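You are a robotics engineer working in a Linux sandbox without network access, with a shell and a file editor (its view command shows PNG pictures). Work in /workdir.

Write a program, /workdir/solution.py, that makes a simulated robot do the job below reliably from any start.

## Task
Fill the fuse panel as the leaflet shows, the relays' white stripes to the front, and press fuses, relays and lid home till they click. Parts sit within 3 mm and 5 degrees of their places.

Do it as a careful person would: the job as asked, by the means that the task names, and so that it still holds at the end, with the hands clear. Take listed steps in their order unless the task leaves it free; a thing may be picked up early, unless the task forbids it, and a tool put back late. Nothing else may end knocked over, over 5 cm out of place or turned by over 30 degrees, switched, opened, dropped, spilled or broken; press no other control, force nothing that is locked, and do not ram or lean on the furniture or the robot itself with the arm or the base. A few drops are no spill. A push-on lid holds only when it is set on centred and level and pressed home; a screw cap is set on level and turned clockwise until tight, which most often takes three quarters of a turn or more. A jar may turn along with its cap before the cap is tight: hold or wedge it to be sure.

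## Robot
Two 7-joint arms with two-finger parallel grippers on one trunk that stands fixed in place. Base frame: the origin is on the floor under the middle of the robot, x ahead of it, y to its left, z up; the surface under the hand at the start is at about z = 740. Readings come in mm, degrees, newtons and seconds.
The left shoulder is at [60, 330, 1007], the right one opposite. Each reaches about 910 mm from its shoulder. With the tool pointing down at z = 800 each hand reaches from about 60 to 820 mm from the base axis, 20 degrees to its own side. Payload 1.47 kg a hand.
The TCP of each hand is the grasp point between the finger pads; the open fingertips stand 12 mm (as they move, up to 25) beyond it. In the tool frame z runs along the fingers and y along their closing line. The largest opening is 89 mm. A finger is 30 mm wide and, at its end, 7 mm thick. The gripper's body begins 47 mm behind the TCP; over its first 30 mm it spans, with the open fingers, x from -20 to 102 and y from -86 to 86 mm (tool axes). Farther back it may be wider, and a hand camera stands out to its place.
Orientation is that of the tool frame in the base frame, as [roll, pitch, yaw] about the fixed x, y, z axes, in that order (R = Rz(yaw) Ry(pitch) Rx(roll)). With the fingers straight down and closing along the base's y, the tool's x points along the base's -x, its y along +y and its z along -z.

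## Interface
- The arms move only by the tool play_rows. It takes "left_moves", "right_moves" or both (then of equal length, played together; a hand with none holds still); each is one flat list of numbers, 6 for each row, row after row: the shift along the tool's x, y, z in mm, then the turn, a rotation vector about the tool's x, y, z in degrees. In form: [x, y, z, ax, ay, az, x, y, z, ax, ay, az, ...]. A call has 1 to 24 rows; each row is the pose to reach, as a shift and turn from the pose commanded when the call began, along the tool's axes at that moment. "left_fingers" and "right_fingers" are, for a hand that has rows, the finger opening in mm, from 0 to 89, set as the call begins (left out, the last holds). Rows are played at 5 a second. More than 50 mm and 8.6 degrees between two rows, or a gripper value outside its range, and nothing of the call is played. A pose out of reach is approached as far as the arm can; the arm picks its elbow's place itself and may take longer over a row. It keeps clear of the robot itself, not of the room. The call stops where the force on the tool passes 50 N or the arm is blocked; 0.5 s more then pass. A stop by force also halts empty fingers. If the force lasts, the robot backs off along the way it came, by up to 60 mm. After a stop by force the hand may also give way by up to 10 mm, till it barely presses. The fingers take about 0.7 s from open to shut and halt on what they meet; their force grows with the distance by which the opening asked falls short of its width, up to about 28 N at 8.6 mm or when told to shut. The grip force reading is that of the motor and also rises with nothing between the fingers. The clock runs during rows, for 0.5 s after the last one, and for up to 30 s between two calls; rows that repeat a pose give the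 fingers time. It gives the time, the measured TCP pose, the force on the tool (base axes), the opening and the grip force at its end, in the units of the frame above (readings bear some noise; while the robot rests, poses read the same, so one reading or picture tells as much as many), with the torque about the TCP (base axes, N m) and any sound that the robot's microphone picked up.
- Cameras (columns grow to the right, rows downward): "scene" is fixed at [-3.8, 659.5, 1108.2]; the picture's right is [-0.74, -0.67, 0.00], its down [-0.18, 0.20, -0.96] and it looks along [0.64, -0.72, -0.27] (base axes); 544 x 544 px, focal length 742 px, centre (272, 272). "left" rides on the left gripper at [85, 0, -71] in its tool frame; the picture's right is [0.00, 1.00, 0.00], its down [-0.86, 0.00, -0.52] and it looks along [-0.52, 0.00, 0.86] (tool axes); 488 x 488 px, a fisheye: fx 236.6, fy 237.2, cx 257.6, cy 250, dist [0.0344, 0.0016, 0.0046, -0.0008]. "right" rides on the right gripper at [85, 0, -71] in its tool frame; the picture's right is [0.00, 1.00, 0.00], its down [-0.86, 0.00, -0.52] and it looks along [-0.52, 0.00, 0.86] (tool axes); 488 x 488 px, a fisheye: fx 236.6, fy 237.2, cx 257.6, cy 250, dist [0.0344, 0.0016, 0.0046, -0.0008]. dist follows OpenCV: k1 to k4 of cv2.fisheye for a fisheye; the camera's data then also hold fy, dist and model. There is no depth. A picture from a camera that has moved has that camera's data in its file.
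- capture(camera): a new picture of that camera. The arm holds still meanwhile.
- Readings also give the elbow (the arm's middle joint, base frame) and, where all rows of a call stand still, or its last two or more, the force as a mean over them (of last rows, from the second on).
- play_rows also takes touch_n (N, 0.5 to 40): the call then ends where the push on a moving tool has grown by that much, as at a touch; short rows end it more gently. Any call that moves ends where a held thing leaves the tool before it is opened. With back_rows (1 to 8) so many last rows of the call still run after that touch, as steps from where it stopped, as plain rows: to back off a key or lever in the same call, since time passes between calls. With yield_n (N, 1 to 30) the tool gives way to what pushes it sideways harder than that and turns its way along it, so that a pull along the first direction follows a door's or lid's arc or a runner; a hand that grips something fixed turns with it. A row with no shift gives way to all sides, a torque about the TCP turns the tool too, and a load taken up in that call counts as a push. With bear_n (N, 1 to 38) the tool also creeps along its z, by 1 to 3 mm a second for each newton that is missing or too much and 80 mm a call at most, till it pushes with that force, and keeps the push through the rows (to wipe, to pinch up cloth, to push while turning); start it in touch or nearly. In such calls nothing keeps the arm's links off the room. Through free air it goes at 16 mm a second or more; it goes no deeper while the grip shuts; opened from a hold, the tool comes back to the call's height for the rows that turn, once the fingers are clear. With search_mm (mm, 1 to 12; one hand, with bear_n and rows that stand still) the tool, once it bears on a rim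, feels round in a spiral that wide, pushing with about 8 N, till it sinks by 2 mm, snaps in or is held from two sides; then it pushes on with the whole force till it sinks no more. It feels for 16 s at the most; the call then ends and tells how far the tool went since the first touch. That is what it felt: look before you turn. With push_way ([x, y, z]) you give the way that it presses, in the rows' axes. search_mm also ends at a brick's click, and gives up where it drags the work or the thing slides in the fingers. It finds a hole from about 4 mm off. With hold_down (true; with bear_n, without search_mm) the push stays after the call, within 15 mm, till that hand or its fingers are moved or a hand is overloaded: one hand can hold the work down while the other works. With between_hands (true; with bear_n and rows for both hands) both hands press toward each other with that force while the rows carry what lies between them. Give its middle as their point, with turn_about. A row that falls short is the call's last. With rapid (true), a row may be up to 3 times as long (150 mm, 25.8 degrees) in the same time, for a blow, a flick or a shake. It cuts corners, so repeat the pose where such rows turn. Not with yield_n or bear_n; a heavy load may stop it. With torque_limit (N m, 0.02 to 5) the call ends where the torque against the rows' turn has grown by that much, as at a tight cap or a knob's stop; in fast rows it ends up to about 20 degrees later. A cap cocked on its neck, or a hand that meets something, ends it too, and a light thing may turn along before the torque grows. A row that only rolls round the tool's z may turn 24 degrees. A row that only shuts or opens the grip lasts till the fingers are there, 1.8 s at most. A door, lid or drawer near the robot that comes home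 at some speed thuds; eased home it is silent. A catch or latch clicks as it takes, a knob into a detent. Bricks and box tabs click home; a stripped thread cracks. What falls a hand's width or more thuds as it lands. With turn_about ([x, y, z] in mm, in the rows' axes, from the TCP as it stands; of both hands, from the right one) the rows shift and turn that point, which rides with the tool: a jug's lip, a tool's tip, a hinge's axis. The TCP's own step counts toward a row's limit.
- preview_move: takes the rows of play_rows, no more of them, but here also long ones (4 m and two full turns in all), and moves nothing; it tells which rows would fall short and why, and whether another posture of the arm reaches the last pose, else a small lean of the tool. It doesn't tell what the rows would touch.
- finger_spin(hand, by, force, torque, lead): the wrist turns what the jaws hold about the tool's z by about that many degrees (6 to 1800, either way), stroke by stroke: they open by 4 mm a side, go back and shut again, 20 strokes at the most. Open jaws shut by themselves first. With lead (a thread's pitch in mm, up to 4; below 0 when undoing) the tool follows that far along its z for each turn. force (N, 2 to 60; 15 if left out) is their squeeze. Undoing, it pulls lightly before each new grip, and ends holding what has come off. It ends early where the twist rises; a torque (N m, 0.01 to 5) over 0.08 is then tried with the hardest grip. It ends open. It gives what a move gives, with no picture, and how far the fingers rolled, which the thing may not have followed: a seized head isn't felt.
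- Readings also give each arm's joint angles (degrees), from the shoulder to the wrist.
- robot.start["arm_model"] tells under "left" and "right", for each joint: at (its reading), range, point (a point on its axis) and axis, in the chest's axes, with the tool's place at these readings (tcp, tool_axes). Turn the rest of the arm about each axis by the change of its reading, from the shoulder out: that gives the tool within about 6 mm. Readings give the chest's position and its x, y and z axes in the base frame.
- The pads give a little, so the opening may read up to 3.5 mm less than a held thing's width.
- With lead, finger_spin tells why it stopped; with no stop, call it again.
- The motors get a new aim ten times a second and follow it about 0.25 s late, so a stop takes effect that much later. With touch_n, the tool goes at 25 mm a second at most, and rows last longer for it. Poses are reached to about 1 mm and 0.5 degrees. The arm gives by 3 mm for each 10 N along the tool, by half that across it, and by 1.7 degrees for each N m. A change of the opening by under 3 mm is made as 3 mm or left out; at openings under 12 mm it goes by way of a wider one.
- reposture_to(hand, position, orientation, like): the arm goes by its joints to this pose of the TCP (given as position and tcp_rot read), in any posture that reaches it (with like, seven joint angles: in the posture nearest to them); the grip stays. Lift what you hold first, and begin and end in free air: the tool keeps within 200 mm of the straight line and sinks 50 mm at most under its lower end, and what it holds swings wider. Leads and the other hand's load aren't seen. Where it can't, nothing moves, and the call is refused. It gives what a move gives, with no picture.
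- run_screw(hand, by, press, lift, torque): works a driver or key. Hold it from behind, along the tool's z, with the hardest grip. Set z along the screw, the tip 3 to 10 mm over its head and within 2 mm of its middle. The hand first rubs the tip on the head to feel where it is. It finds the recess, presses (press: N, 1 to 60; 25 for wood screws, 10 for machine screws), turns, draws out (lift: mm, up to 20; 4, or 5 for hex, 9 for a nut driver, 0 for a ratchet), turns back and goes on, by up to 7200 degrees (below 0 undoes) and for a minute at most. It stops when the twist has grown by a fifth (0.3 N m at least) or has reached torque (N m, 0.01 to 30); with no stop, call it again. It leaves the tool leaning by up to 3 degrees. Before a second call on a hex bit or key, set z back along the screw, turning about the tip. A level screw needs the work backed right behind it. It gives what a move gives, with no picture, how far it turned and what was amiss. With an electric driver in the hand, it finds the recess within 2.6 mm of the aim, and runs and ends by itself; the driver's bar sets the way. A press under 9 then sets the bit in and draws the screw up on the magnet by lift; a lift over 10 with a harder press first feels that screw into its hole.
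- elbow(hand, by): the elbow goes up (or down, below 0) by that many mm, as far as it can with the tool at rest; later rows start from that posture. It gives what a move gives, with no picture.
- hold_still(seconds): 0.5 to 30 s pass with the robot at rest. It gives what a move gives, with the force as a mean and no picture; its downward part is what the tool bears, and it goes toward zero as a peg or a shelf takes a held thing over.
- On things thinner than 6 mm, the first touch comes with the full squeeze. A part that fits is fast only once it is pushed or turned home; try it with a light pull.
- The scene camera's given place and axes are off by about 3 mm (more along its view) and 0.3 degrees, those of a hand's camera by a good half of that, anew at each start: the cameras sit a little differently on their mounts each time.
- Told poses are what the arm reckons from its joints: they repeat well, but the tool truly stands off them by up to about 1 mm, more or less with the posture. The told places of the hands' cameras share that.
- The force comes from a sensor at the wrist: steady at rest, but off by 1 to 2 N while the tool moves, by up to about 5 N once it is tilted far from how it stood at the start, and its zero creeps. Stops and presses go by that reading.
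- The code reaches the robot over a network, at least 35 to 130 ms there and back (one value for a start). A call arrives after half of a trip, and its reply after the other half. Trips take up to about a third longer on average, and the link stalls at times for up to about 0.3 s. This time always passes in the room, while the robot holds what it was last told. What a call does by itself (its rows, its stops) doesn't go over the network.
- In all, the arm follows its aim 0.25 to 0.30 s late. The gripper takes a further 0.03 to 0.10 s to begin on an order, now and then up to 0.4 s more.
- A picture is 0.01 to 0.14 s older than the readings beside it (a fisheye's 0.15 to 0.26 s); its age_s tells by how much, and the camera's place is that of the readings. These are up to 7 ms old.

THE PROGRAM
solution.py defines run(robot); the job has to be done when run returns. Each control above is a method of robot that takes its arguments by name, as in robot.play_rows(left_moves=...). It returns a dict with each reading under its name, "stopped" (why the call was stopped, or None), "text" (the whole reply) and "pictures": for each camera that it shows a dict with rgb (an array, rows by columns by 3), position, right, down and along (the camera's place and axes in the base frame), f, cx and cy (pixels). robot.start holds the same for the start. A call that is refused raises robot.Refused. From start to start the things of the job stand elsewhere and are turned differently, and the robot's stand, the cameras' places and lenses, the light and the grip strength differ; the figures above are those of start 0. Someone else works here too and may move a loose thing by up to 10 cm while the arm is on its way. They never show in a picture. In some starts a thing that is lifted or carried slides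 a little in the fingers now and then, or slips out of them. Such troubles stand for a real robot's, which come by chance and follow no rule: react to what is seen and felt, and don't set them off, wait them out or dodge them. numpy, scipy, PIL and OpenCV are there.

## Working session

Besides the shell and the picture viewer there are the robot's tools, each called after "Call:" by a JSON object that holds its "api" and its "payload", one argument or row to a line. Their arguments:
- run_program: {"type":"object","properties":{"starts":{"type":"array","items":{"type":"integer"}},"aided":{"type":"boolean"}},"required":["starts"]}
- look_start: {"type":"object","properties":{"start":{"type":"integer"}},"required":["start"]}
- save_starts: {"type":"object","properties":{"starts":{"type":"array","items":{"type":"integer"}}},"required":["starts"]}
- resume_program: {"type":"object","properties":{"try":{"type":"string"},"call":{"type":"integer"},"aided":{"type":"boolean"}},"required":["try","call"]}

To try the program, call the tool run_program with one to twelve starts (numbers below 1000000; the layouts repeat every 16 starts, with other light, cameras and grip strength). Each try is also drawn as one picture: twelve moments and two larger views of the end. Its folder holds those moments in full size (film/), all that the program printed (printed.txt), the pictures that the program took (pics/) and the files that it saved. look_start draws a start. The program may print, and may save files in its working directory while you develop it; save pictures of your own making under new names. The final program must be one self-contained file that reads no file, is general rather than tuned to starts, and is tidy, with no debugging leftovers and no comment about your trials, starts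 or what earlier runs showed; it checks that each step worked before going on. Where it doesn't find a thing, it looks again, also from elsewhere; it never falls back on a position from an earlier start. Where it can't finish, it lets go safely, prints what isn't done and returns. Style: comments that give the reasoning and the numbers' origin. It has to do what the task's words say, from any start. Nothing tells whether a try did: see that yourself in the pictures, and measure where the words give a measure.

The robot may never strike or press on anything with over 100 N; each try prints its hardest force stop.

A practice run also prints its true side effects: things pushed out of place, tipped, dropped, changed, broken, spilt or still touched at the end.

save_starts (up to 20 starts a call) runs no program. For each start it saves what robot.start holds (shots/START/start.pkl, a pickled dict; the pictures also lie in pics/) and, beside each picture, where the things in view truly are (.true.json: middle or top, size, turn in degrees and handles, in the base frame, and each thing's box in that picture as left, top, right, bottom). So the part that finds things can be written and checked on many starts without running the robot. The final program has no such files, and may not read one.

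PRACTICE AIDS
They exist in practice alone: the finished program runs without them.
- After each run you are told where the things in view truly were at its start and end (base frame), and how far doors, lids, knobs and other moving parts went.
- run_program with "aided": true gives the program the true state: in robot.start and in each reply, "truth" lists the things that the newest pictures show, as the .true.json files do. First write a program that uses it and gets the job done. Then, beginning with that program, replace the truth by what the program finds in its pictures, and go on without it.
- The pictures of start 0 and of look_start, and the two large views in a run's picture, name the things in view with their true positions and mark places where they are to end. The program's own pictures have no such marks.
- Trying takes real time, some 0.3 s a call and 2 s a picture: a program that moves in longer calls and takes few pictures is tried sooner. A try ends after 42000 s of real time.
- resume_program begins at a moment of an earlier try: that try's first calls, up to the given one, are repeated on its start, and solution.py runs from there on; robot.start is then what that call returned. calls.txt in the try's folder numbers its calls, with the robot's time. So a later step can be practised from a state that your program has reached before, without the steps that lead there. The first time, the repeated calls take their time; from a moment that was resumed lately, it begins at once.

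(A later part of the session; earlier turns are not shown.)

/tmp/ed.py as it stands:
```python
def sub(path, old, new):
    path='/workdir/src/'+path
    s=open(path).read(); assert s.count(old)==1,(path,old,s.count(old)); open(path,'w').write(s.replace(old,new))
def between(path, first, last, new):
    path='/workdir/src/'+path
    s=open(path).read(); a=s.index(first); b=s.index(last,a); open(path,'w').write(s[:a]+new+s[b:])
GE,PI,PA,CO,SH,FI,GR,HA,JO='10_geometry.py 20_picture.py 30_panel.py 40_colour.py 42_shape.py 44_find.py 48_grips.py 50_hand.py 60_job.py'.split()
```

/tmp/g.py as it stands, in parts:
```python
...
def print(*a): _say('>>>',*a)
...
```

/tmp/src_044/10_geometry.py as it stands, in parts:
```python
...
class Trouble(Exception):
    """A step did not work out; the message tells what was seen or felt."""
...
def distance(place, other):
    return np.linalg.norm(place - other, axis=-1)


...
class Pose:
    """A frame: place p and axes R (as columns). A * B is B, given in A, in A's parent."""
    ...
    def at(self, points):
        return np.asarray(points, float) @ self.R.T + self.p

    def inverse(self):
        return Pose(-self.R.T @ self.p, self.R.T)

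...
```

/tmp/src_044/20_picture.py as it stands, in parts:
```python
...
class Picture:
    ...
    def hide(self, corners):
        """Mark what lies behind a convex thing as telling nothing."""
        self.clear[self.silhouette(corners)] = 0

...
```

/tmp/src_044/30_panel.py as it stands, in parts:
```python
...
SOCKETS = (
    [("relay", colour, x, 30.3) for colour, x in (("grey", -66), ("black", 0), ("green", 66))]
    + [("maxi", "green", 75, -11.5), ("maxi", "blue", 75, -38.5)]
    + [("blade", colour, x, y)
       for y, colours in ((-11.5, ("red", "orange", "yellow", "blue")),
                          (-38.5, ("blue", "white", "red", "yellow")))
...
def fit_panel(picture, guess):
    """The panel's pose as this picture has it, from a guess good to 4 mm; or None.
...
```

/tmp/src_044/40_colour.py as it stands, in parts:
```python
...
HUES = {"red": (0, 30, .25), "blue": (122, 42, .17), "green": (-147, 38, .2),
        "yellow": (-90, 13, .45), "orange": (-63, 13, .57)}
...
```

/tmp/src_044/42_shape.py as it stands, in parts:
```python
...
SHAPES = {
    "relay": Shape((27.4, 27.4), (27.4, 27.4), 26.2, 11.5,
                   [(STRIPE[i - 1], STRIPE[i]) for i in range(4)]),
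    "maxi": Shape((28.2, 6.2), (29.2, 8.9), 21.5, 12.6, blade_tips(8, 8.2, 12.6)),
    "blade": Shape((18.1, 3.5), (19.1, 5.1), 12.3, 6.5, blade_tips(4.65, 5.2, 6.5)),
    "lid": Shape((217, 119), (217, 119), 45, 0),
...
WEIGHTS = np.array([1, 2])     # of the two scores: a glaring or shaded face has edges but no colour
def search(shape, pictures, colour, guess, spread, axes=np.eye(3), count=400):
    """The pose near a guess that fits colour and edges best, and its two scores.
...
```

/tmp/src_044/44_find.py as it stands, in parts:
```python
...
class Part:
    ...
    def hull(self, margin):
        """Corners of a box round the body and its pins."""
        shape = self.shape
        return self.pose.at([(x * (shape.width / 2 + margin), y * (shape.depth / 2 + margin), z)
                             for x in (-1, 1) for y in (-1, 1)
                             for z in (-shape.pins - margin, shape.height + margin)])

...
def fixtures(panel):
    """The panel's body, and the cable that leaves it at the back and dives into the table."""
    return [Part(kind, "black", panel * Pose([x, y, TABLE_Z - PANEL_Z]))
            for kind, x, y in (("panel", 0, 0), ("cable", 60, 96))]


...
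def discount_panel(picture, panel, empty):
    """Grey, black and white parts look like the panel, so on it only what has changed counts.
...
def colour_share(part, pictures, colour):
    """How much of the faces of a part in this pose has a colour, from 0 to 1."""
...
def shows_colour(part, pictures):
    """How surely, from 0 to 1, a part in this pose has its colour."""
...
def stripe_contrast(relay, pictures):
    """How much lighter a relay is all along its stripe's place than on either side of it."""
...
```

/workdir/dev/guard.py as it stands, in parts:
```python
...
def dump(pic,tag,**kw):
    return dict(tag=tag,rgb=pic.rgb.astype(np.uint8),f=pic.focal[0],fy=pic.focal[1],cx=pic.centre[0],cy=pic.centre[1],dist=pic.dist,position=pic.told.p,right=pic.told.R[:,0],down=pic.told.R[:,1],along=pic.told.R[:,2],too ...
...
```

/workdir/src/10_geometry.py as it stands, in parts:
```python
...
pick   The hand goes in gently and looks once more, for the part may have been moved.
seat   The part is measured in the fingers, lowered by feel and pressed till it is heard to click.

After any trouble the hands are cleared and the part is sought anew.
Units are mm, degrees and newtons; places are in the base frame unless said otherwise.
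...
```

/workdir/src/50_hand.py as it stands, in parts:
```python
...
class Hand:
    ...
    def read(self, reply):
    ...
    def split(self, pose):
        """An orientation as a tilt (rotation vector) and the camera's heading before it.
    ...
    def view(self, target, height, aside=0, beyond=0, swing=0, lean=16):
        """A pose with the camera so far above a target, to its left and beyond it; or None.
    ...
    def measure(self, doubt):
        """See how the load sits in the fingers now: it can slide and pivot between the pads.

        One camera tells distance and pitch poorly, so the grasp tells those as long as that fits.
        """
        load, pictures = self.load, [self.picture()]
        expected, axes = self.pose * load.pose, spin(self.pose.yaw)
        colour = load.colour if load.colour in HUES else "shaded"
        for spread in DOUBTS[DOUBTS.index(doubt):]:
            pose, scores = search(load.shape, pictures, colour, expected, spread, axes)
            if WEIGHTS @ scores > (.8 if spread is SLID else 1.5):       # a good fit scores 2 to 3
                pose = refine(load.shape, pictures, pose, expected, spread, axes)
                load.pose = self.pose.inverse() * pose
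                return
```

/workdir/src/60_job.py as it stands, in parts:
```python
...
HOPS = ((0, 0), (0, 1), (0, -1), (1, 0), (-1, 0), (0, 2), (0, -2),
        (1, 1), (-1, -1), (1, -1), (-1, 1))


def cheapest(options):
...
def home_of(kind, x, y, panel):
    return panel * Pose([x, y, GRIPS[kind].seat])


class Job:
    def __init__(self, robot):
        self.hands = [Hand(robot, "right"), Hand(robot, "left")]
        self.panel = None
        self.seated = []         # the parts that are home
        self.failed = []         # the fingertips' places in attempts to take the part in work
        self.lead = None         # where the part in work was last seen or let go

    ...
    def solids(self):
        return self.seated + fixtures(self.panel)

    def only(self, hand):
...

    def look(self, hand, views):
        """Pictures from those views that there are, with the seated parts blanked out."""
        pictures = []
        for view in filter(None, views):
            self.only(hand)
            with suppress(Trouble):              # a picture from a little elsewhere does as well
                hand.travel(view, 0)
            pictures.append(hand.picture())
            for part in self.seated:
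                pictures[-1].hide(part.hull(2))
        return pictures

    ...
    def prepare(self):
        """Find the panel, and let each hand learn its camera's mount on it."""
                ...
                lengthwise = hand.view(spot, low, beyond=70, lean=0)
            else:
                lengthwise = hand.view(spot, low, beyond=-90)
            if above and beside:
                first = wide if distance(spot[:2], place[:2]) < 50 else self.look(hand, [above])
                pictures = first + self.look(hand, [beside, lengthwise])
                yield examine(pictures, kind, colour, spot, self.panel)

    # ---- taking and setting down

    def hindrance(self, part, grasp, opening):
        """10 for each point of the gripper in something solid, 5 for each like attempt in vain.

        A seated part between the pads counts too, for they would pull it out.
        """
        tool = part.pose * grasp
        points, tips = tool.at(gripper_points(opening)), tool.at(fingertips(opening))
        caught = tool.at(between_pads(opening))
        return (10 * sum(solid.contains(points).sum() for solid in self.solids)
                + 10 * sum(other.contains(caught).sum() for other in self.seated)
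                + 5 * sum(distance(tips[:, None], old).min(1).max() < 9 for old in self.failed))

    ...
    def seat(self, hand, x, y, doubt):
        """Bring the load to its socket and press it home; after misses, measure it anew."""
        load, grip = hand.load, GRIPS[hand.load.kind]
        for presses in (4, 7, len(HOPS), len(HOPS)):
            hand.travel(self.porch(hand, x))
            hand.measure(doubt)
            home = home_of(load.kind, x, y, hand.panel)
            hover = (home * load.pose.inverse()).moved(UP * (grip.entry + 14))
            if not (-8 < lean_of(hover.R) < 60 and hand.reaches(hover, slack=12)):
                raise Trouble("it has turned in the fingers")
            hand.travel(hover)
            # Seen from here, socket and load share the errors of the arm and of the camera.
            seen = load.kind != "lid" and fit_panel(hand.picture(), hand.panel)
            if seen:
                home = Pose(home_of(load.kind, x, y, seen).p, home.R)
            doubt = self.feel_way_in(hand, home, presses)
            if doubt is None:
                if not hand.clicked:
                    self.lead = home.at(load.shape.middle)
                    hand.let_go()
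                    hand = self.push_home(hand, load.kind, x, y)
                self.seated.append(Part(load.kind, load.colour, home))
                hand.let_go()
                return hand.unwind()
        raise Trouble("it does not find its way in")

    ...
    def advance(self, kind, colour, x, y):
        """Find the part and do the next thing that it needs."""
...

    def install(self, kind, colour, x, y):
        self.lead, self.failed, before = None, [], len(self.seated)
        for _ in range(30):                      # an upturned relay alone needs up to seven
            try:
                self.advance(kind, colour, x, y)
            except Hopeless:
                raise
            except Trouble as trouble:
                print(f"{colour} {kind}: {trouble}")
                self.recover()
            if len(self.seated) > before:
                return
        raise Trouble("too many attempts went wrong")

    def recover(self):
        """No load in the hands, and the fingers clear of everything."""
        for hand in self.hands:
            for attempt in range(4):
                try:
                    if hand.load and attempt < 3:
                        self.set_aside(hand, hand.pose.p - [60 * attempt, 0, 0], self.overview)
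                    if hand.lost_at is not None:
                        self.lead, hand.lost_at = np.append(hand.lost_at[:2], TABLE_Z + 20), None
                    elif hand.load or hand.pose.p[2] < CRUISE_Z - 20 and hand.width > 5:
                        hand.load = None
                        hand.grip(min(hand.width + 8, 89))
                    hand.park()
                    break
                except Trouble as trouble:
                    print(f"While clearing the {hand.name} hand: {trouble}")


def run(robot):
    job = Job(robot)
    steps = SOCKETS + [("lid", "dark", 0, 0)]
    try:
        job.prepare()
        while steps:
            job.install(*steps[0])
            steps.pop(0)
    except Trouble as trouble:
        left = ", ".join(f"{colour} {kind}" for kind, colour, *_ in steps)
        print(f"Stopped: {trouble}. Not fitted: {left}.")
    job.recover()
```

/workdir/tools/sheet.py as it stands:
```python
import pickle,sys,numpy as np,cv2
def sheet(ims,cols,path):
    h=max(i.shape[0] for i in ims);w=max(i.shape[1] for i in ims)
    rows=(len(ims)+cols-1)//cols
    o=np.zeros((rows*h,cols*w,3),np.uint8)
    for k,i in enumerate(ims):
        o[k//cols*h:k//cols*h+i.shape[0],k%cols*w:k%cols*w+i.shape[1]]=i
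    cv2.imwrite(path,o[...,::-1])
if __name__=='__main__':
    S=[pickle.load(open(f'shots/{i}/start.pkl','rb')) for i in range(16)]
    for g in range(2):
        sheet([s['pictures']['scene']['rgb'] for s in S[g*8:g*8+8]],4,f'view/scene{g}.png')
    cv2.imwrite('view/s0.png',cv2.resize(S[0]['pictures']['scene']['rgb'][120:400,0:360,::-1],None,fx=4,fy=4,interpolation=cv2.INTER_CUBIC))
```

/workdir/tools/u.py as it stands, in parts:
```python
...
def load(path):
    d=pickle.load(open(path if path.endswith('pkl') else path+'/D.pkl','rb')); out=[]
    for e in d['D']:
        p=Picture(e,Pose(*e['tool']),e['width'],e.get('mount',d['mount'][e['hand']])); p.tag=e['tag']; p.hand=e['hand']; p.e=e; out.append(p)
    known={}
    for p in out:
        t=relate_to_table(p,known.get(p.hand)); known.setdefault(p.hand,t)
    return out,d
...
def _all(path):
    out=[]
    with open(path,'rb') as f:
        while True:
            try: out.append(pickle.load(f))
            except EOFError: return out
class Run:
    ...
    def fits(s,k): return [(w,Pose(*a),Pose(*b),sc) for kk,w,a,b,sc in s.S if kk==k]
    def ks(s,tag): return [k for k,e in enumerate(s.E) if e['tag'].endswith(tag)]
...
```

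Call:
{"api": "run_program", "payload": {
  "starts": [608,609,610,620,611,616],
  "aided": true
}}

```text
start 608: the program ran to its end; ended at 1869 s after 1391 calls; force stops 1, the hardest at 61 N; side effects: none; picture: runs/046_start608/film.png
truly, at the start (base frame, mm): grey relay middle [468.0, -311.0, 759.0], turned -98.0 degrees; black relay middle [576.0, -398.0, 754.0], turned 116.0 degrees; green relay middle [446.0, -157.0, 759.0], turned -120.0 degrees; green maxi fuse middle [696.0, 169.0, 764.0], turned -122.0 degrees; blue maxi fuse middle [728.0, 219.0, 764.0], turned -122.0 degrees; red blade fuse middle [567.0, 234.0, 757.0], turned -82.0 degrees; orange blade fuse middle [529.0, 182.0, 757.0], turned -82.0 degrees; yellow blade fuse middle [579.0, 143.0, 757.0], turned -82.0 degrees; blue blade fuse middle [517.0, 273.0, 757.0], turned -82.0 degrees; blue blade fuse middle [573.0, 188.0, 757.0], turned -82.0 degrees; white blade fuse middle [536.0, 137.0, 757.0], turned -82.0 degrees; red blade fuse middle [523.0, 228.0, 757.0], turned -82.0 degrees; yellow blade fuse middle [560.0, 279.0, 757.0], turned -82.0 degrees; panel lid middle [714.0, -313.0, 772.0], turned -92.0 degrees; long fuse holder middle [548.0, 208.0, 747.0], turned -82.0 degrees
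truly, at the end (base frame, mm): grey relay middle [670.0, 36.0, 784.0], turned -90.0 degrees; black relay middle [670.0, -30.0, 784.0], turned -90.0 degrees; green relay middle [670.0, -96.0, 784.0], turned -90.0 degrees; green maxi fuse middle [628.0, -105.0, 780.0], turned 90.0 degrees; blue maxi fuse middle [601.0, -105.0, 780.0], turned -90.0 degrees; red blade fuse middle [601.0, -15.0, 779.0], turned -90.0 degrees; orange blade fuse middle [628.0, 19.0, 779.0], turned -90.0 degrees; yellow blade fuse middle [601.0, -49.0, 779.0], turned -90.0 degrees; blue blade fuse middle [628.0, -49.0, 779.0], turned -90.0 degrees; blue blade fuse middle [601.0, 53.0, 779.0], turned -90.0 degrees; white blade fuse middle [601.0, 19.0, 779.0], turned -90.0 degrees; red blade fuse middle [628.0, 53.0, 779.0], turned -90.0 degrees; yellow blade fuse middle [628.0, -15.0, 779.0], turned -90.0 degrees; panel lid middle [640.0, -30.0, 796.0], turned -90.0 degrees

start 609: the program ran to its end; ended at 1325 s after 1083 calls; force stops 0; side effects: none; picture: runs/046_start609/film.png
truly, at the start (base frame, mm): grey relay middle [599.0, -334.0, 759.0], turned -123.0 degrees; black relay middle [536.0, -332.0, 759.0], turned -117.0 degrees; green relay middle [570.0, -230.0, 754.0], turned -92.0 degrees; green maxi fuse middle [730.0, 88.0, 764.0], turned -88.0 degrees; blue maxi fuse middle [728.0, 148.0, 764.0], turned -88.0 degrees; red blade fuse middle [615.0, 206.0, 757.0], turned -61.0 degrees; orange blade fuse middle [600.0, 144.0, 757.0], turned -61.0 degrees; yellow blade fuse middle [660.0, 126.0, 757.0], turned -61.0 degrees; blue blade fuse middle [554.0, 224.0, 757.0], turned -61.0 degrees; blue blade fuse middle [638.0, 166.0, 757.0],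 turned -61.0 degrees; white blade fuse middle [622.0, 104.0, 757.0], turned -61.0 degrees; red blade fuse middle [577.0, 184.0, 757.0], turned -61.0 degrees; yellow blade fuse middle [593.0, 246.0, 757.0], turned -61.0 degrees; panel lid middle [781.0, -336.0, 772.0], turned -109.0 degrees; long fuse holder middle [607.0, 175.0, 747.0], turned -61.0 degrees; short fuse holder middle [729.0, 118.0, 750.0], turned -88.0 degrees
truly, at the end (base frame, mm): grey relay middle [720.0, -14.0, 784.0], turned -90.0 degrees; black relay middle [720.0, -80.0, 784.0], turned -90.0 degrees; green relay middle [720.0, -146.0, 784.0], turned -90.0 degrees; green maxi fuse middle [678.0, -155.0, 781.0], turned -90.0 degrees; blue maxi fuse middle [651.0, -155.0, 781.0], turned -90.0 degrees; red blade fuse middle [651.0, -65.0, 779.0], turned -90.0 degrees; orange blade fuse middle [678.0, -31.0, 779.0], turned -90.0 degrees; yellow blade fuse middle [678.0, -65.0, 779.0], turned -90.0 degrees; blue blade fuse middle [651.0, 3.0, 779.0], turned -90.0 degrees; blue blade fuse middle [678.0, -99.0, 779.0], turned -90.0 degrees; white blade fuse middle [651.0, -31.0, 779.0], turned -90.0 degrees; red blade fuse middle [678.0, 3.0, 779.0], turned -90.0 degrees; yellow blade fuse middle [651.0, -99.0, 779.0], turned -90.0 degrees; panel lid middle [690.0, -80.0, 796.0], turned -90.0 degrees

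start 610: the program ran to its end; ended at 1697 s after 1313 calls; force stops 0; side effects: none; picture: runs/046_start610/film.png
truly, at the start (base frame, mm): grey relay middle [470.0, -318.0, 759.0], turned -123.0 degrees; black relay middle [479.0, -491.0, 754.0], turned -87.0 degrees; green relay middle [489.0, -405.0, 759.0], turned -125.0 degrees; green maxi fuse middle [799.0, 34.0, 764.0], turned -61.0 degrees; blue maxi fuse middle [770.0, 86.0, 764.0], turned -61.0 degrees; red blade fuse middle [540.0, 35.0, 757.0], turned -118.0 degrees; orange blade fuse middle [480.0, 15.0, 757.0], turned -118.0 degrees; yellow blade fuse middle [497.0, -46.0, 757.0], turned -118.0 degrees; blue blade fuse middle [523.0, 96.0, 757.0], turned -118.0 degrees; blue blade fuse middle [518.0, -5.0, 757.0], turned -118.0 degrees; white blade fuse middle [458.0, -25.0, 757.0], turned -118.0 degrees; red blade fuse middle [501.0, 56.0, 757.0], turned -118.0 degrees; yellow blade fuse middle [562.0, 76.0, 757.0], turned -118.0 degrees; panel lid middle [658.0, -505.0, 772.0], turned -98.0 degrees; long fuse holder middle [510.0, 25.0, 747.0], turned -118.0 degrees
truly, at the end (base frame, mm): yellow blade fuse middle [601.0, -199.0, 779.0], turned -90.0 degrees; panel lid middle [640.0, -180.0, 796.0], turned -90.0 degrees

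start 620: the program ran to its end; ended at 1465 s after 1114 calls; force stops 2, the hardest at 50 N; side effects: none; picture: runs/046_start620/film.png
truly, at the start (base frame, mm): grey relay middle [537.0, -422.0, 759.0], turned -85.0 degrees; black relay middle [593.0, -501.0, 759.0], turned -56.0 degrees; green relay middle [496.0, -337.0, 759.0], turned -105.0 degrees; green maxi fuse middle [815.0, 34.0, 764.0], turned -69.0 degrees; blue maxi fuse middle [794.0, 90.0, 764.0], turned -69.0 degrees; red blade fuse middle [615.0, 110.0, 757.0], turned -114.0 degrees; orange blade fuse middle [556.0, 86.0, 757.0], turned -114.0 degrees; yellow blade fuse middle [578.0, 26.0, 757.0], turned -114.0 degrees; blue blade fuse middle [594.0, 170.0, 757.0], turned -114.0 degrees; blue blade fuse middle [596.0, 68.0, 757.0], turned -114.0 degrees; white blade fuse middle [538.0, 44.0, 757.0], turned -114.0 degrees; red blade fuse middle [575.0, 128.0, 757.0], turned -114.0 degrees; yellow blade fuse middle [634.0, 152.0, 757.0], turned -114.0 degrees; panel lid middle [748.0, -508.0, 772.0], turned -69.0 degrees; long fuse holder middle [586.0, 98.0, 747.0], turned -114.0 degrees
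truly, at the end (base frame, mm): yellow blade fuse middle [651.0, -199.0, 779.0], turned -90.0 degrees; panel lid middle [690.0, -180.0, 796.0], turned -90.0 degrees

start 611: the program ran to its end; ended at 1308 s after 1072 calls; force stops 2, the hardest at 50 N; side effects: none; picture: runs/046_start611/film.png
truly, at the start (base frame, mm): grey relay middle [508.0, -232.0, 759.0], turned -79.0 degrees; black relay middle [526.0, -290.0, 759.0], turned -109.0 degrees; green relay middle [560.0, -169.0, 759.0], turned -84.0 degrees; green maxi fuse middle [798.0, 223.0, 764.0], turned -65.0 degrees; blue maxi fuse middle [773.0, 278.0, 764.0], turned -65.0 degrees; red blade fuse middle [530.0, 218.0, 757.0], turned -68.0 degrees; orange blade fuse middle [507.0, 159.0, 757.0], turned -68.0 degrees; yellow blade fuse middle [565.0, 133.0, 757.0], turned -68.0 degrees; blue blade fuse middle [472.0, 244.0, 757.0], turned -68.0 degrees; blue blade fuse middle [547.0, 176.0, 757.0], turned -68.0 degrees; white blade fuse middle [524.0, 117.0, 757.0], turned -68.0 degrees; red blade fuse middle [489.0, 202.0, 757.0], turned -68.0 degrees; yellow blade fuse middle [513.0, 261.0, 757.0], turned -68.0 degrees; panel lid middle [708.0, -272.0, 772.0], turned -85.0 degrees; long fuse holder middle [518.0, 189.0, 747.0], turned -68.0 degrees
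truly, at the end (base frame, mm): grey relay middle [720.0, 36.0, 784.0], turned -90.0 degrees; black relay middle [720.0, -30.0, 784.0], turned -90.0 degrees; green relay middle [720.0, -96.0, 784.0], turned -90.0 degrees; green maxi fuse middle [678.0, -105.0, 781.0], turned -90.0 degrees; blue maxi fuse middle [651.0, -105.0, 781.0], turned -90.0 degrees; red blade fuse middle [651.0, -15.0, 779.0], turned -90.0 degrees; orange blade fuse middle [678.0, 19.0, 779.0], turned -90.0 degrees; yellow blade fuse middle [651.0, -49.0, 779.0], turned -90.0 degrees; blue blade fuse middle [678.0, -49.0, 779.0], turned -90.0 degrees; blue blade fuse middle [651.0, 53.0, 779.0], turned -90.0 degrees; white blade fuse middle [651.0, 19.0, 779.0], turned -90.0 degrees; red blade fuse middle [678.0, 53.0, 779.0], turned -90.0 degrees; yellow blade fuse middle [678.0, -15.0, 779.0], turned -90.0 degrees; panel lid middle [690.0, -30.0, 796.0], turned -90.0 degrees

start 616: the program ran to its end; ended at 1303 s after 1062 calls; force stops 1, the hardest at 50 N; side effects: none; picture: runs/046_start616/film.png
truly, at the start (base frame, mm): grey relay middle [517.0, -383.0, 759.0], turned -66.0 degrees; black relay middle [455.0, -486.0, 759.0], turned -122.0 degrees; green relay middle [549.0, -308.0, 759.0], turned -107.0 degrees; green maxi fuse middle [736.0, 68.0, 764.0], turned -76.0 degrees; blue maxi fuse middle [721.0, 126.0, 764.0], turned -76.0 degrees; red blade fuse middle [535.0, 163.0, 757.0], turned -83.0 degrees; orange blade fuse middle [497.0, 112.0, 757.0], turned -83.0 degrees; yellow blade fuse middle [546.0, 72.0, 757.0], turned -83.0 degrees; blue blade fuse middle [485.0, 204.0, 757.0], turned -83.0 degrees; blue blade fuse middle [541.0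, 118.0, 757.0], turned -83.0 degrees; white blade fuse middle [503.0, 67.0, 757.0], turned -83.0 degrees; red blade fuse middle [491.0, 158.0, 757.0], turned -83.0 degrees; yellow blade fuse middle [529.0, 209.0, 757.0], turned -83.0 degrees; panel lid middle [699.0, -419.0, 772.0], turned -119.0 degrees; long fuse holder middle [516.0, 138.0, 747.0], turned -83.0 degrees
truly, at the end (base frame, mm): grey relay middle [670.0, -64.0, 785.0], turned -90.0 degrees; black relay middle [670.0, -130.0, 785.0], turned -90.0 degrees; green relay middle [670.0, -196.0, 784.0], turned -90.0 degrees; green maxi fuse middle [628.0, -205.0, 781.0], turned -90.0 degrees; blue maxi fuse middle [601.0, -205.0, 781.0], turned -90.0 degrees; red blade fuse middle [601.0, -115.0, 779.0], turned -90.0 degrees; orange blade fuse middle [628.0, -81.0, 779.0], turned -90.0 degrees; yellow blade fuse middle [601.0, -149.0, 779.0], turned -90.0 degrees; blue blade fuse middle [628.0, -149.0, 779.0], turned -90.0 degrees; blue blade fuse middle [601.0, -47.0, 779.0], turned -90.0 degrees; white blade fuse middle [601.0, -81.0, 779.0], turned -90.0 degrees; red blade fuse middle [628.0, -47.0, 779.0], turned -90.0 degrees; yellow blade fuse middle [628.0, -115.0, 779.0], turned -90.0 degrees; panel lid middle [640.0, -130.0, 796.0], turned -90.0 degrees
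```

```bash
cd /workdir; for d in runs/046_*; do echo $d; grep -h '>>>\|   #\|end real\|Traceback' $d/trace.txt | cut -c1-220; done
cat > /tmp/chk.py <<'E'
exec(open('/workdir/tools/u.py').read())
rows=[]
for d in sorted(glob.glob('/workdir/runs/046_*')):
    r=Run(d.split('/')[-1])
    for v in _all(d+'/V.pkl'):
        ps=[r[k] for k in v['ks']]; panel=Pose(*ps[0].e['panel'])
        for p in ps: discount_panel(p,panel,v['empty'])
        seen=[fit_panel(p,panel) for p in ps]
        for i,(kind,colour,x,y) in enumerate(SOCKETS):
            home=home_of(kind,x,y,panel)
            pose,sc=search(SHAPES[kind],ps,colour,home,(.7,.7,.7,0,0,1),count=100)
            part=Part(kind,colour,pose)
            rows.append(dict(run=d[-3:],n=v['n'],i=i,kind=kind,colour=colour,there=i<v['n'],sc=sc,share=colour_share(part,ps,colour),sure=shows_colour(part,ps),stripe=stripe_contrast(part,ps) if kind=='relay' else 0,fit=sum(s is not None for s in seen),off=pose.p-home.p))
pickle.dump(rows,open('/tmp/chk.pkl','wb'))
for kc in sorted({(r['kind'],r['colour']) for r in rows}):
    for there in (1,0):
        R=[r for r in rows if (r['kind'],r['colour'])==kc and r['there']==there]
        if not R: continue
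        f=lambda g:'%5.2f..%5.2f'%(min(map(g,R)),max(map(g,R)))
        print('%-6s%-7s'%kc,there,'n%3d'%len(R),'outline',f(lambda r:r['sc'][0]),'edges',f(lambda r:r['sc'][1]),'W',f(lambda r:WEIGHTS@r['sc']),'share',f(lambda r:r['share']),'sure',f(lambda r:r['sure']),'stripe',f(lambda r:r['stripe']))
print(sum(r['fit']<2 for r in rows)/len(rows))
E
timeout 550 python3 /tmp/chk.py
```

```text
runs/046_start608
[82 128s] >>> grey relay: it slipped out of the fingers
[244 367s] >>> black relay: it slipped out of the fingers
[519 758s] >>> green maxi: it slipped out of the fingers
[1319 1778s]    # stops so far: 1, the hardest at 61 N ['seat', 'g', 'push_home', 'g', 'press']
[1391 1868s] end real 2008 pictures 172 step ('lid', 'dark', 0, 0)
runs/046_start609
[1083 1325s] end real 1447 pictures 132 step ('lid', 'dark', 0, 0)
runs/046_start610
[162 217s] >>> black relay: it slipped out of the fingers
[476 657s] >>> blue maxi: it slipped out of the fingers
[1313 1697s] end real 1863 pictures 162 step ('lid', 'dark', 0, 0)
runs/046_start611
[607 756s]    # stops so far: 1, the hardest at 50 N ['advance', 'seat', 'feel_way_in', 'g', 'press']
[1072 1308s] end real 1405 pictures 123 step ('lid', 'dark', 0, 0)
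runs/046_start616
[833 1028s]    # stops so far: 1, the hardest at 50 N ['advance', 'seat', 'feel_way_in', 'g', 'press']
[1062 1303s] end real 1434 pictures 120 step ('lid', 'dark', 0, 0)
runs/046_start620
[137 193s] >>> black relay: it slipped out of the fingers
[631 833s]    # stops so far: 1, the hardest at 50 N ['seat', 'g', 'push_home', 'g', 'press']
[1114 1465s] end real 1552 pictures 125 step ('lid', 'dark', 0, 0)
blade blue    1 n 54 outline  0.35.. 0.72 edges  0.60.. 0.81 W  1.72.. 2.25 share  0.85.. 1.00 sure  1.00.. 1.00 stripe  0.00.. 0.00
blade blue    0 n102 outline -0.09.. 0.06 edges  0.39.. 0.67 W  0.80.. 1.34 share  0.00.. 0.06 sure  0.00.. 1.00 stripe  0.00.. 0.00
blade orange  1 n 42 outline  0.40.. 0.76 edges  0.65.. 0.86 W  1.70.. 2.41 share  0.93.. 0.99 sure  1.00.. 1.00 stripe  0.00.. 0.00
blade orange  0 n 36 outline -0.03.. 0.07 edges  0.53.. 0.72 W  1.09.. 1.45 share  0.00.. 0.08 sure  0.00.. 1.00 stripe  0.00.. 0.00
blade red     1 n 60 outline  0.18.. 0.60 edges  0.59.. 0.81 W  1.44.. 2.15 share  0.88.. 1.00 sure  1.00.. 1.00 stripe  0.00.. 0.00
blade red     0 n 96 outline -0.16.. 0.08 edges  0.43.. 0.75 W  0.85.. 1.49 share  0.00.. 0.33 sure  0.00.. 1.00 stripe  0.00.. 0.00
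blade white   1 n 18 outline  0.53.. 0.76 edges  0.69.. 0.85 W  1.99.. 2.45 share  0.81.. 0.92 sure  1.00.. 1.00 stripe  0.00.. 0.00
blade white   0 n 60 outline -0.06.. 0.19 edges  0.51.. 0.71 W  1.12.. 1.54 share  0.05.. 0.31 sure  0.12.. 1.00 stripe  0.00.. 0.00
blade yellow  1 n 42 outline  0.25.. 0.73 edges  0.71.. 0.91 W  1.93.. 2.45 share  0.57.. 1.00 sure  1.00.. 1.00 stripe  0.00.. 0.00
blade yellow  0 n114 outline -0.07.. 0.07 edges  0.59.. 0.82 W  1.19.. 1.63 share  0.00.. 0.15 sure  0.00.. 1.00 stripe  0.00.. 0.00
maxi  blue    1 n 54 outline  0.34.. 0.58 edges  0.69.. 0.82 W  1.75.. 2.22 share  0.89.. 1.00 sure  1.00.. 1.00 stripe  0.00.. 0.00
maxi  blue    0 n 24 outline -0.01.. 0.01 edges  0.38.. 0.48 W  0.75.. 0.97 share  0.00.. 0.03 sure  0.00.. 0.00 stripe  0.00.. 0.00
maxi  green   1 n 60 outline  0.30.. 0.74 edges  0.61.. 0.91 W  1.53.. 2.55 share  0.92.. 1.00 sure  1.00.. 1.00 stripe  0.00.. 0.00
maxi  green   0 n 18 outline -0.10.. 0.00 edges  0.55.. 0.66 W  1.10.. 1.30 share  0.00.. 0.15 sure  0.00.. 1.00 stripe  0.00.. 0.00
relay black   1 n 72 outline  0.09.. 0.24 edges  0.50.. 0.68 W  1.12.. 1.52 share  0.73.. 0.91 sure  1.00.. 1.00 stripe  0.00.. 0.76
relay black   0 n  6 outline  0.00.. 0.07 edges  0.38.. 0.48 W  0.78.. 0.97 share  0.00.. 0.00 sure  1.00.. 1.00 stripe  0.00.. 0.00
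relay green   1 n 66 outline  0.28.. 0.70 edges  0.53.. 0.98 W  1.41.. 2.63 share  0.43.. 0.60 sure  1.00.. 1.00 stripe  0.00.. 0.52
relay green   0 n 12 outline  0.00.. 0.00 edges  0.19.. 0.52 W  0.38.. 1.04 share  0.00.. 0.00 sure  0.00.. 0.00 stripe  0.00.. 0.00
relay grey    1 n 78 outline  0.14.. 0.54 edges  0.50.. 0.81 W  1.17.. 2.14 share  0.76.. 1.00 sure  0.00.. 1.00 stripe  0.00.. 0.42
0.02564102564102564
```

```bash
cd /workdir; grep -n -B6 -A3 'hardest at 61' runs/046_start608/trace.txt | cut -c1-260
cat > /tmp/chk2.py <<'E'
exec(open('/workdir/tools/u.py').read())
rows=[]
for d in sorted(glob.glob('/workdir/runs/046_*')):
    r=Run(d.split('/')[-1])
    for v in _all(d+'/V.pkl'):
        ps=[r[k] for k in v['ks']]; panel=Pose(*ps[0].e['panel'])
        for p in ps: discount_panel(p,panel,v['empty'])
        for i,(kind,colour,x,y) in enumerate(SOCKETS):
            part=Part(kind,colour,home_of(kind,x,y,panel))
            rows.append(dict(run=d[-3:],n=v['n'],i=i,kind=kind,colour=colour,there=i<v['n'],share=colour_share(part,ps,colour),each=[colour_share(part,[p],colour) for p in ps],own=colour_share(Part(kind,colour,Pose(*v['parts'][i])),ps,colour) if i<v['n'] else 0))
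for kc in sorted({(r['kind'],r['colour']) for r in rows}):
    for there in (1,0):
        R=[r for r in rows if (r['kind'],r['colour'])==kc and r['there']==there]
        if not R: continue
        f=lambda g:'%5.2f..%5.2f'%(min(map(g,R)),max(map(g,R)))
        print('%-6s%-7s'%kc,there,'n%3d'%len(R),'share',f(lambda r:r['share']),'own',f(lambda r:r['own']),'max',f(lambda r:max(r['each'])),'min',f(lambda r:min(r['each'])))
E
timeout 550 python3 /tmp/chk2.py
```

```text
117-[1258 1717s] picked #163 left lean 10 head 8 (2.5) w 19.2 at 579.1 143.1 756.9 yaw -82 tilt 0 | err -0.9 1.1 -28.1 yaw -82.0 tilt 0 q 11 24 10 116 -16 33 40
118-[1262 1722s] measure #164 (2.5) tip moved 0.1 0.0 0.1 turn -0.0 0.7 0.0 at 489.5 -48.4 833.0 yaw -90 tilt 1 | err 0.5 0.6 0.0 yaw -90.0 tilt 0
119-[1266 1728s]   panel #165 ('0.3 0.0 0.1', np.float64(-0.03))
120-[1291 1750s] press in xy -0.0 -0.3 | 8.5/4 7.8/6 7.7/7 7.5/8 7.3/10 7.0/13 6.9/19 6.7/23 3.6/26 3.1/26 side 2.9 drift 1.0 true 602 -49 782 t6
121-[1293 1752s]   resists True
122-[1295 1755s] push_home
123:[1319 1778s]    # stops so far: 1, the hardest at 61 N ['seat', 'g', 'push_home', 'g', 'press']
124-[1319 1778s] press CLICK xy 0.1 -0.1 | 4.0/5 3.6/7 3.6/8 3.5/11 3.5/12 3.4/16 3.4/22 3.2/27 3.1/30 side 1.9 drift 1.9 true 601 -49 779 t1
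125-[1332 1800s] ===== lid dark 0 0
126-[1343 1811s] examine [168, 169, 170] 710 -350 (1.4 1.4) sure 1.00 at 713.8 -312.4 772.1 yaw -92 tilt 0 | err -0.2 0.6 0.1 yaw -92.0 tilt 0
blade blue    1 n 54 share  0.90.. 1.00 own  0.69.. 1.00 max  0.91.. 1.00 min  0.80.. 0.99
blade blue    0 n102 share  0.00.. 0.08 own  0.00.. 0.00 max  0.00.. 0.17 min  0.00.. 0.01
blade orange  1 n 42 share  0.91.. 1.00 own  0.69.. 1.00 max  0.97.. 1.00 min  0.84.. 1.00
blade orange  0 n 36 share  0.00.. 0.05 own  0.00.. 0.00 max  0.00.. 0.11 min  0.00.. 0.00
blade red     1 n 60 share  0.91.. 1.00 own  0.68.. 1.00 max  0.93.. 1.00 min  0.79.. 1.00
blade red     0 n 96 share  0.00.. 0.38 own  0.00.. 0.00 max  0.00.. 0.61 min  0.00.. 0.19
blade white   1 n 18 share  0.83.. 0.92 own  0.57.. 0.93 max  0.94.. 1.00 min  0.70.. 0.88
blade white   0 n 60 share  0.03.. 0.28 own  0.00.. 0.00 max  0.04.. 0.51 min  0.00.. 0.14
blade yellow  1 n 42 share  0.63.. 1.00 own  0.67.. 1.00 max  0.91.. 1.00 min  0.38.. 1.00
blade yellow  0 n114 share  0.00.. 0.12 own  0.00.. 0.00 max  0.00.. 0.24 min  0.00.. 0.03
maxi  blue    1 n 54 share  0.89.. 1.00 own  0.93.. 1.00 max  1.00.. 1.00 min  0.75.. 1.00
maxi  blue    0 n 24 share  0.00.. 0.04 own  0.00.. 0.00 max  0.00.. 0.08 min  0.00.. 0.00
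maxi  green   1 n 60 share  0.88.. 1.00 own  0.87.. 1.00 max  0.97.. 1.00 min  0.00.. 1.00
maxi  green   0 n 18 share  0.00.. 0.26 own  0.00.. 0.00 max  0.00.. 0.41 min  0.00.. 0.00
relay black   1 n 72 share  0.75.. 0.92 own  0.67.. 0.92 max  0.80.. 0.93 min  0.64.. 0.91
relay black   0 n  6 share  0.00.. 0.01 own  0.00.. 0.00 max  0.00.. 0.03 min  0.00.. 0.00
relay green   1 n 66 share  0.42.. 0.59 own  0.30.. 0.94 max  0.46.. 0.63 min  0.00.. 0.56
relay green   0 n 12 share  0.00.. 0.00 own  0.00.. 0.00 max  0.00.. 0.00 min  0.00.. 0.00
relay grey    1 n 78 share  0.76.. 1.00 own  0.78.. 1.00 max  0.94.. 1.00 min  0.00.. 0.92
```

```bash
cd /workdir; cat > /tmp/chk3.py <<'E'
exec(open('/workdir/tools/u.py').read())
rows=[]
for d in sorted(glob.glob('/workdir/runs/04[2360]_*')+glob.glob('/workdir/runs/039_*')):
    r=Run(d.split('/')[-1])
    for k in r.ks('measure'):
        p=r[k]; kind,colour=p.e['step'][:2]
        if kind=='lid': continue
        f=[x for x in r.fits(k) if x[0]=='refine']
        pose=f[-1][2] if f else p.tool*Pose(*p.e['load'])
        part=Part(kind,colour,pose)
        sh={c:colour_share(part,[p],c) for c in HUES}
        rows.append((kind,colour,sh,d[-12:],k,bool(f)))
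    del r
pickle.dump(rows,open('/tmp/chk3.pkl','wb'))
for kc in sorted({r[:2] for r in rows}):
    R=[r for r in rows if r[:2]==kc]
    print('%-6s%-7s n%3d'%(*kc,len(R)),'nofit',sum(not r[5] for r in R),' '.join('%s %.2f..%.2f'%(c,min(r[2][c] for r in R),max(r[2][c] for r in R)) for c in HUES))
E
timeout 570 python3 /tmp/chk3.py
```

```text
blade blue    n 54 nofit 0 red 0.00..0.00 blue 0.68..0.94 green 0.00..0.00 yellow 0.00..0.00 orange 0.00..0.00
blade orange  n 31 nofit 0 red 0.00..0.00 blue 0.00..0.00 green 0.00..0.00 yellow 0.00..0.00 orange 0.55..1.00
blade red     n 58 nofit 0 red 0.73..1.00 blue 0.00..0.00 green 0.00..0.00 yellow 0.00..0.00 orange 0.00..0.00
blade white   n 27 nofit 0 red 0.00..0.00 blue 0.00..0.00 green 0.00..0.00 yellow 0.00..0.00 orange 0.00..0.00
blade yellow  n 53 nofit 0 red 0.00..0.00 blue 0.00..0.00 green 0.00..0.00 yellow 0.46..0.90 orange 0.02..0.26
maxi  blue    n 32 nofit 0 red 0.00..0.00 blue 0.93..1.00 green 0.00..0.00 yellow 0.00..0.00 orange 0.00..0.00
maxi  green   n 38 nofit 0 red 0.00..0.00 blue 0.00..0.00 green 0.98..1.00 yellow 0.00..0.00 orange 0.00..0.00
relay black   n 35 nofit 0 red 0.00..0.00 blue 0.00..0.00 green 0.00..0.00 yellow 0.00..0.00 orange 0.00..0.00
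relay green   n 36 nofit 0 red 0.00..0.00 blue 0.00..0.00 green 0.69..0.81 yellow 0.00..0.00 orange 0.00..0.00
relay grey    n 66 nofit 0 red 0.00..0.00 blue 0.00..0.00 green 0.00..0.00 yellow 0.00..0.00 orange 0.00..0.00
```

```bash
cd /workdir; cat > /tmp/e2.py <<'E'
exec(open('/tmp/ed.py').read())
sub(HA,'''                load.pose = self.pose.inverse() * pose
                return
''','''                load.pose = self.pose.inverse() * pose
                break
        # Its own hue fills 0.45 or more of a held part, any other 0.25 at most.
        held = Part(load.kind, load.colour, self.pose * load.pose)
        shares = {hue: colour_share(held, pictures, hue) for hue in HUES}
        if load.kind != "lid" and max(shares.values()) > shares.get(load.colour, 0) + .4:
            raise Trouble("something of another colour is in the fingers")
''')
sub(JO,'''        (1, 1), (-1, -1), (1, -1), (-1, 1))
''','''        (1, 1), (-1, -1), (1, -1), (-1, 1))
STEPS = SOCKETS + [("lid", "dark", 0, 0)]
''')
sub(JO,'''        self.seated = []         # the parts that are home
''','''        self.seated = {}         # the parts that are home, by their steps
''')
sub(JO,'''        return self.seated + fixtures(self.panel)
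''','''        return [*self.seated.values(), *fixtures(self.panel)]

    @property
    def to_do(self):
        return [step for step in STEPS if step not in self.seated]
''')
sub(JO,'''    def look(self, hand, views):
        """Pictures from those views that there are, with the seated parts blanked out."""
''','''    def look(self, hand, views, blank=True):
        """Pictures from those views that there are, as a rule with the seated parts blanked out."""
''')
sub(JO,'''            for part in self.seated:
                pictures[-1].hide(part.hull(2))
''','''            for part in self.seated.values() if blank else ():
                pictures[-1].hide(part.hull(2))
''')
sub(JO,'''    # ---- taking and setting down
''','''    def check_seated(self, last):
        """Look whether all parts are still in, starting with the hand that worked last.

        One that neither hand sees has to be fitted anew, and is sought at its socket first.
        """
        def shows(step, hand, pictures):
            # Its colour fills 0.63 or more of a seated fuse, the print 0.38 of a missing one.
            # A relay gives 0.42 or more, despite its lettering, and a missing one nothing.
            kind, colour, x, y = step
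            part = Part(kind, colour, home_of(kind, x, y, hand.panel))
            return colour_share(part, pictures, colour) > (.15 if kind == "relay" else .45)

        unseen = list(self.seated)
        for hand in sorted(self.hands, key=lambda hand: hand is not last):
            views = [hand.view(self.panel.at([x, -25, 0]), 150, lean=8) for x in (-45, 45)]
            pictures = self.look(hand, views, blank=False)
            unseen = [step for step in unseen if not shows(step, hand, pictures)]
            if not unseen:
                return
        for step in unseen[::-1]:
            print(f"{step[1]} {step[0]}: it is not in its socket")
            self.lead = self.seated.pop(step).middle

    # ---- taking and setting down
''')
sub(JO,'''for other in self.seated)''','''for other in self.seated.values())''')
sub(JO,'''                self.seated.append(Part(load.kind, load.colour, home))
''','''                self.seated[load.kind, load.colour, x, y] = Part(load.kind, load.colour, home)
''')
between(JO,'''    def install(self''','''    def recover(self''','''    def install(self, kind, colour, x, y):
        for _ in range(30):                      # an upturned relay alone needs up to seven
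            try:
                self.advance(kind, colour, x, y)
            except Hopeless:
                raise
            except Trouble as trouble:
                print(f"{colour} {kind}: {trouble}")
                self.recover()
            if (kind, colour, x, y) in self.seated:
                self.lead, self.failed = None, []
                return
        raise Trouble("too many attempts went wrong")

    def work(self):
        self.prepare()
        for _ in range(len(STEPS) + 5):          # a few parts may have to be fitted twice
            self.install(*self.to_do[0])
            if not self.to_do:
                return
            self.check_seated()
        raise Trouble("parts keep coming out again")

''')
s=open('src/'+JO).read(); a=s.index('def run(robot):')
open('src/'+JO,'w').write(s[:a]+'''def run(robot):
    job = Job(robot)
    try:
        job.work()
    except Trouble as trouble:
        left = ", ".join(f"{colour} {kind}" for kind, colour, *_ in job.to_do)
        print(f"Stopped: {trouble}. Not fitted: {left}.")
    job.recover()
''')
sub(JO,'''    def check_seated(self, last):
        """Look whether all parts are still in, starting with the hand that worked last.
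''','''    def check_seated(self):
        """Look whether all parts are still in: a grip at a fallen one may have caught another.
''')
sub(JO,'''        for hand in sorted(self.hands, key=lambda hand: hand is not last):
''','''        for hand in sorted(self.hands, key=lambda hand: distance(hand.pose.p, self.panel.p)):
''')
sub(GE,'''seat   The part is measured in the fingers, lowered by feel and pressed till it is heard to click.
''','''seat   The part is measured in the fingers, lowered by feel and pressed till it is heard to click.
check  A look at the panel confirms that every part fitted so far is in its socket.
''')
E
python3 /tmp/e2.py; grep -n 'seated' src/*.py | cut -c1-170; awk 'length>100' src/*.py
```

```text
src/10_geometry.py:28:CLEAR_Z = 810.0      # the lid's handle and a seated relay, the tallest things, end at 804
src/60_job.py:30:        self.seated = {}         # the parts that are home, by their steps
src/60_job.py:40:        return [*self.seated.values(), *fixtures(self.panel)]
src/60_job.py:44:        return [step for step in STEPS if step not in self.seated]
src/60_job.py:56:        """Pictures from those views that there are, as a rule with the seated parts blanked out."""
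src/60_job.py:63:            for part in self.seated.values() if blank else ():
src/60_job.py:155:    def check_seated(self):
src/60_job.py:161:            # Its colour fills 0.63 or more of a seated fuse, the print 0.38 of a missing one.
src/60_job.py:167:        unseen = list(self.seated)
src/60_job.py:176:            self.lead = self.seated.pop(step).middle
src/60_job.py:183:        A seated part between the pads counts too, for they would pull it out.
src/60_job.py:189:                + 10 * sum(other.contains(caught).sum() for other in self.seated.values())
src/60_job.py:393:        its blades are drawn over the back edge of a seated relay, and it turns between the pads.
src/60_job.py:478:                self.seated[load.kind, load.colour, x, y] = Part(load.kind, load.colour, home)
src/60_job.py:555:            if (kind, colour, x, y) in self.seated:
src/60_job.py:566:            self.check_seated()
```

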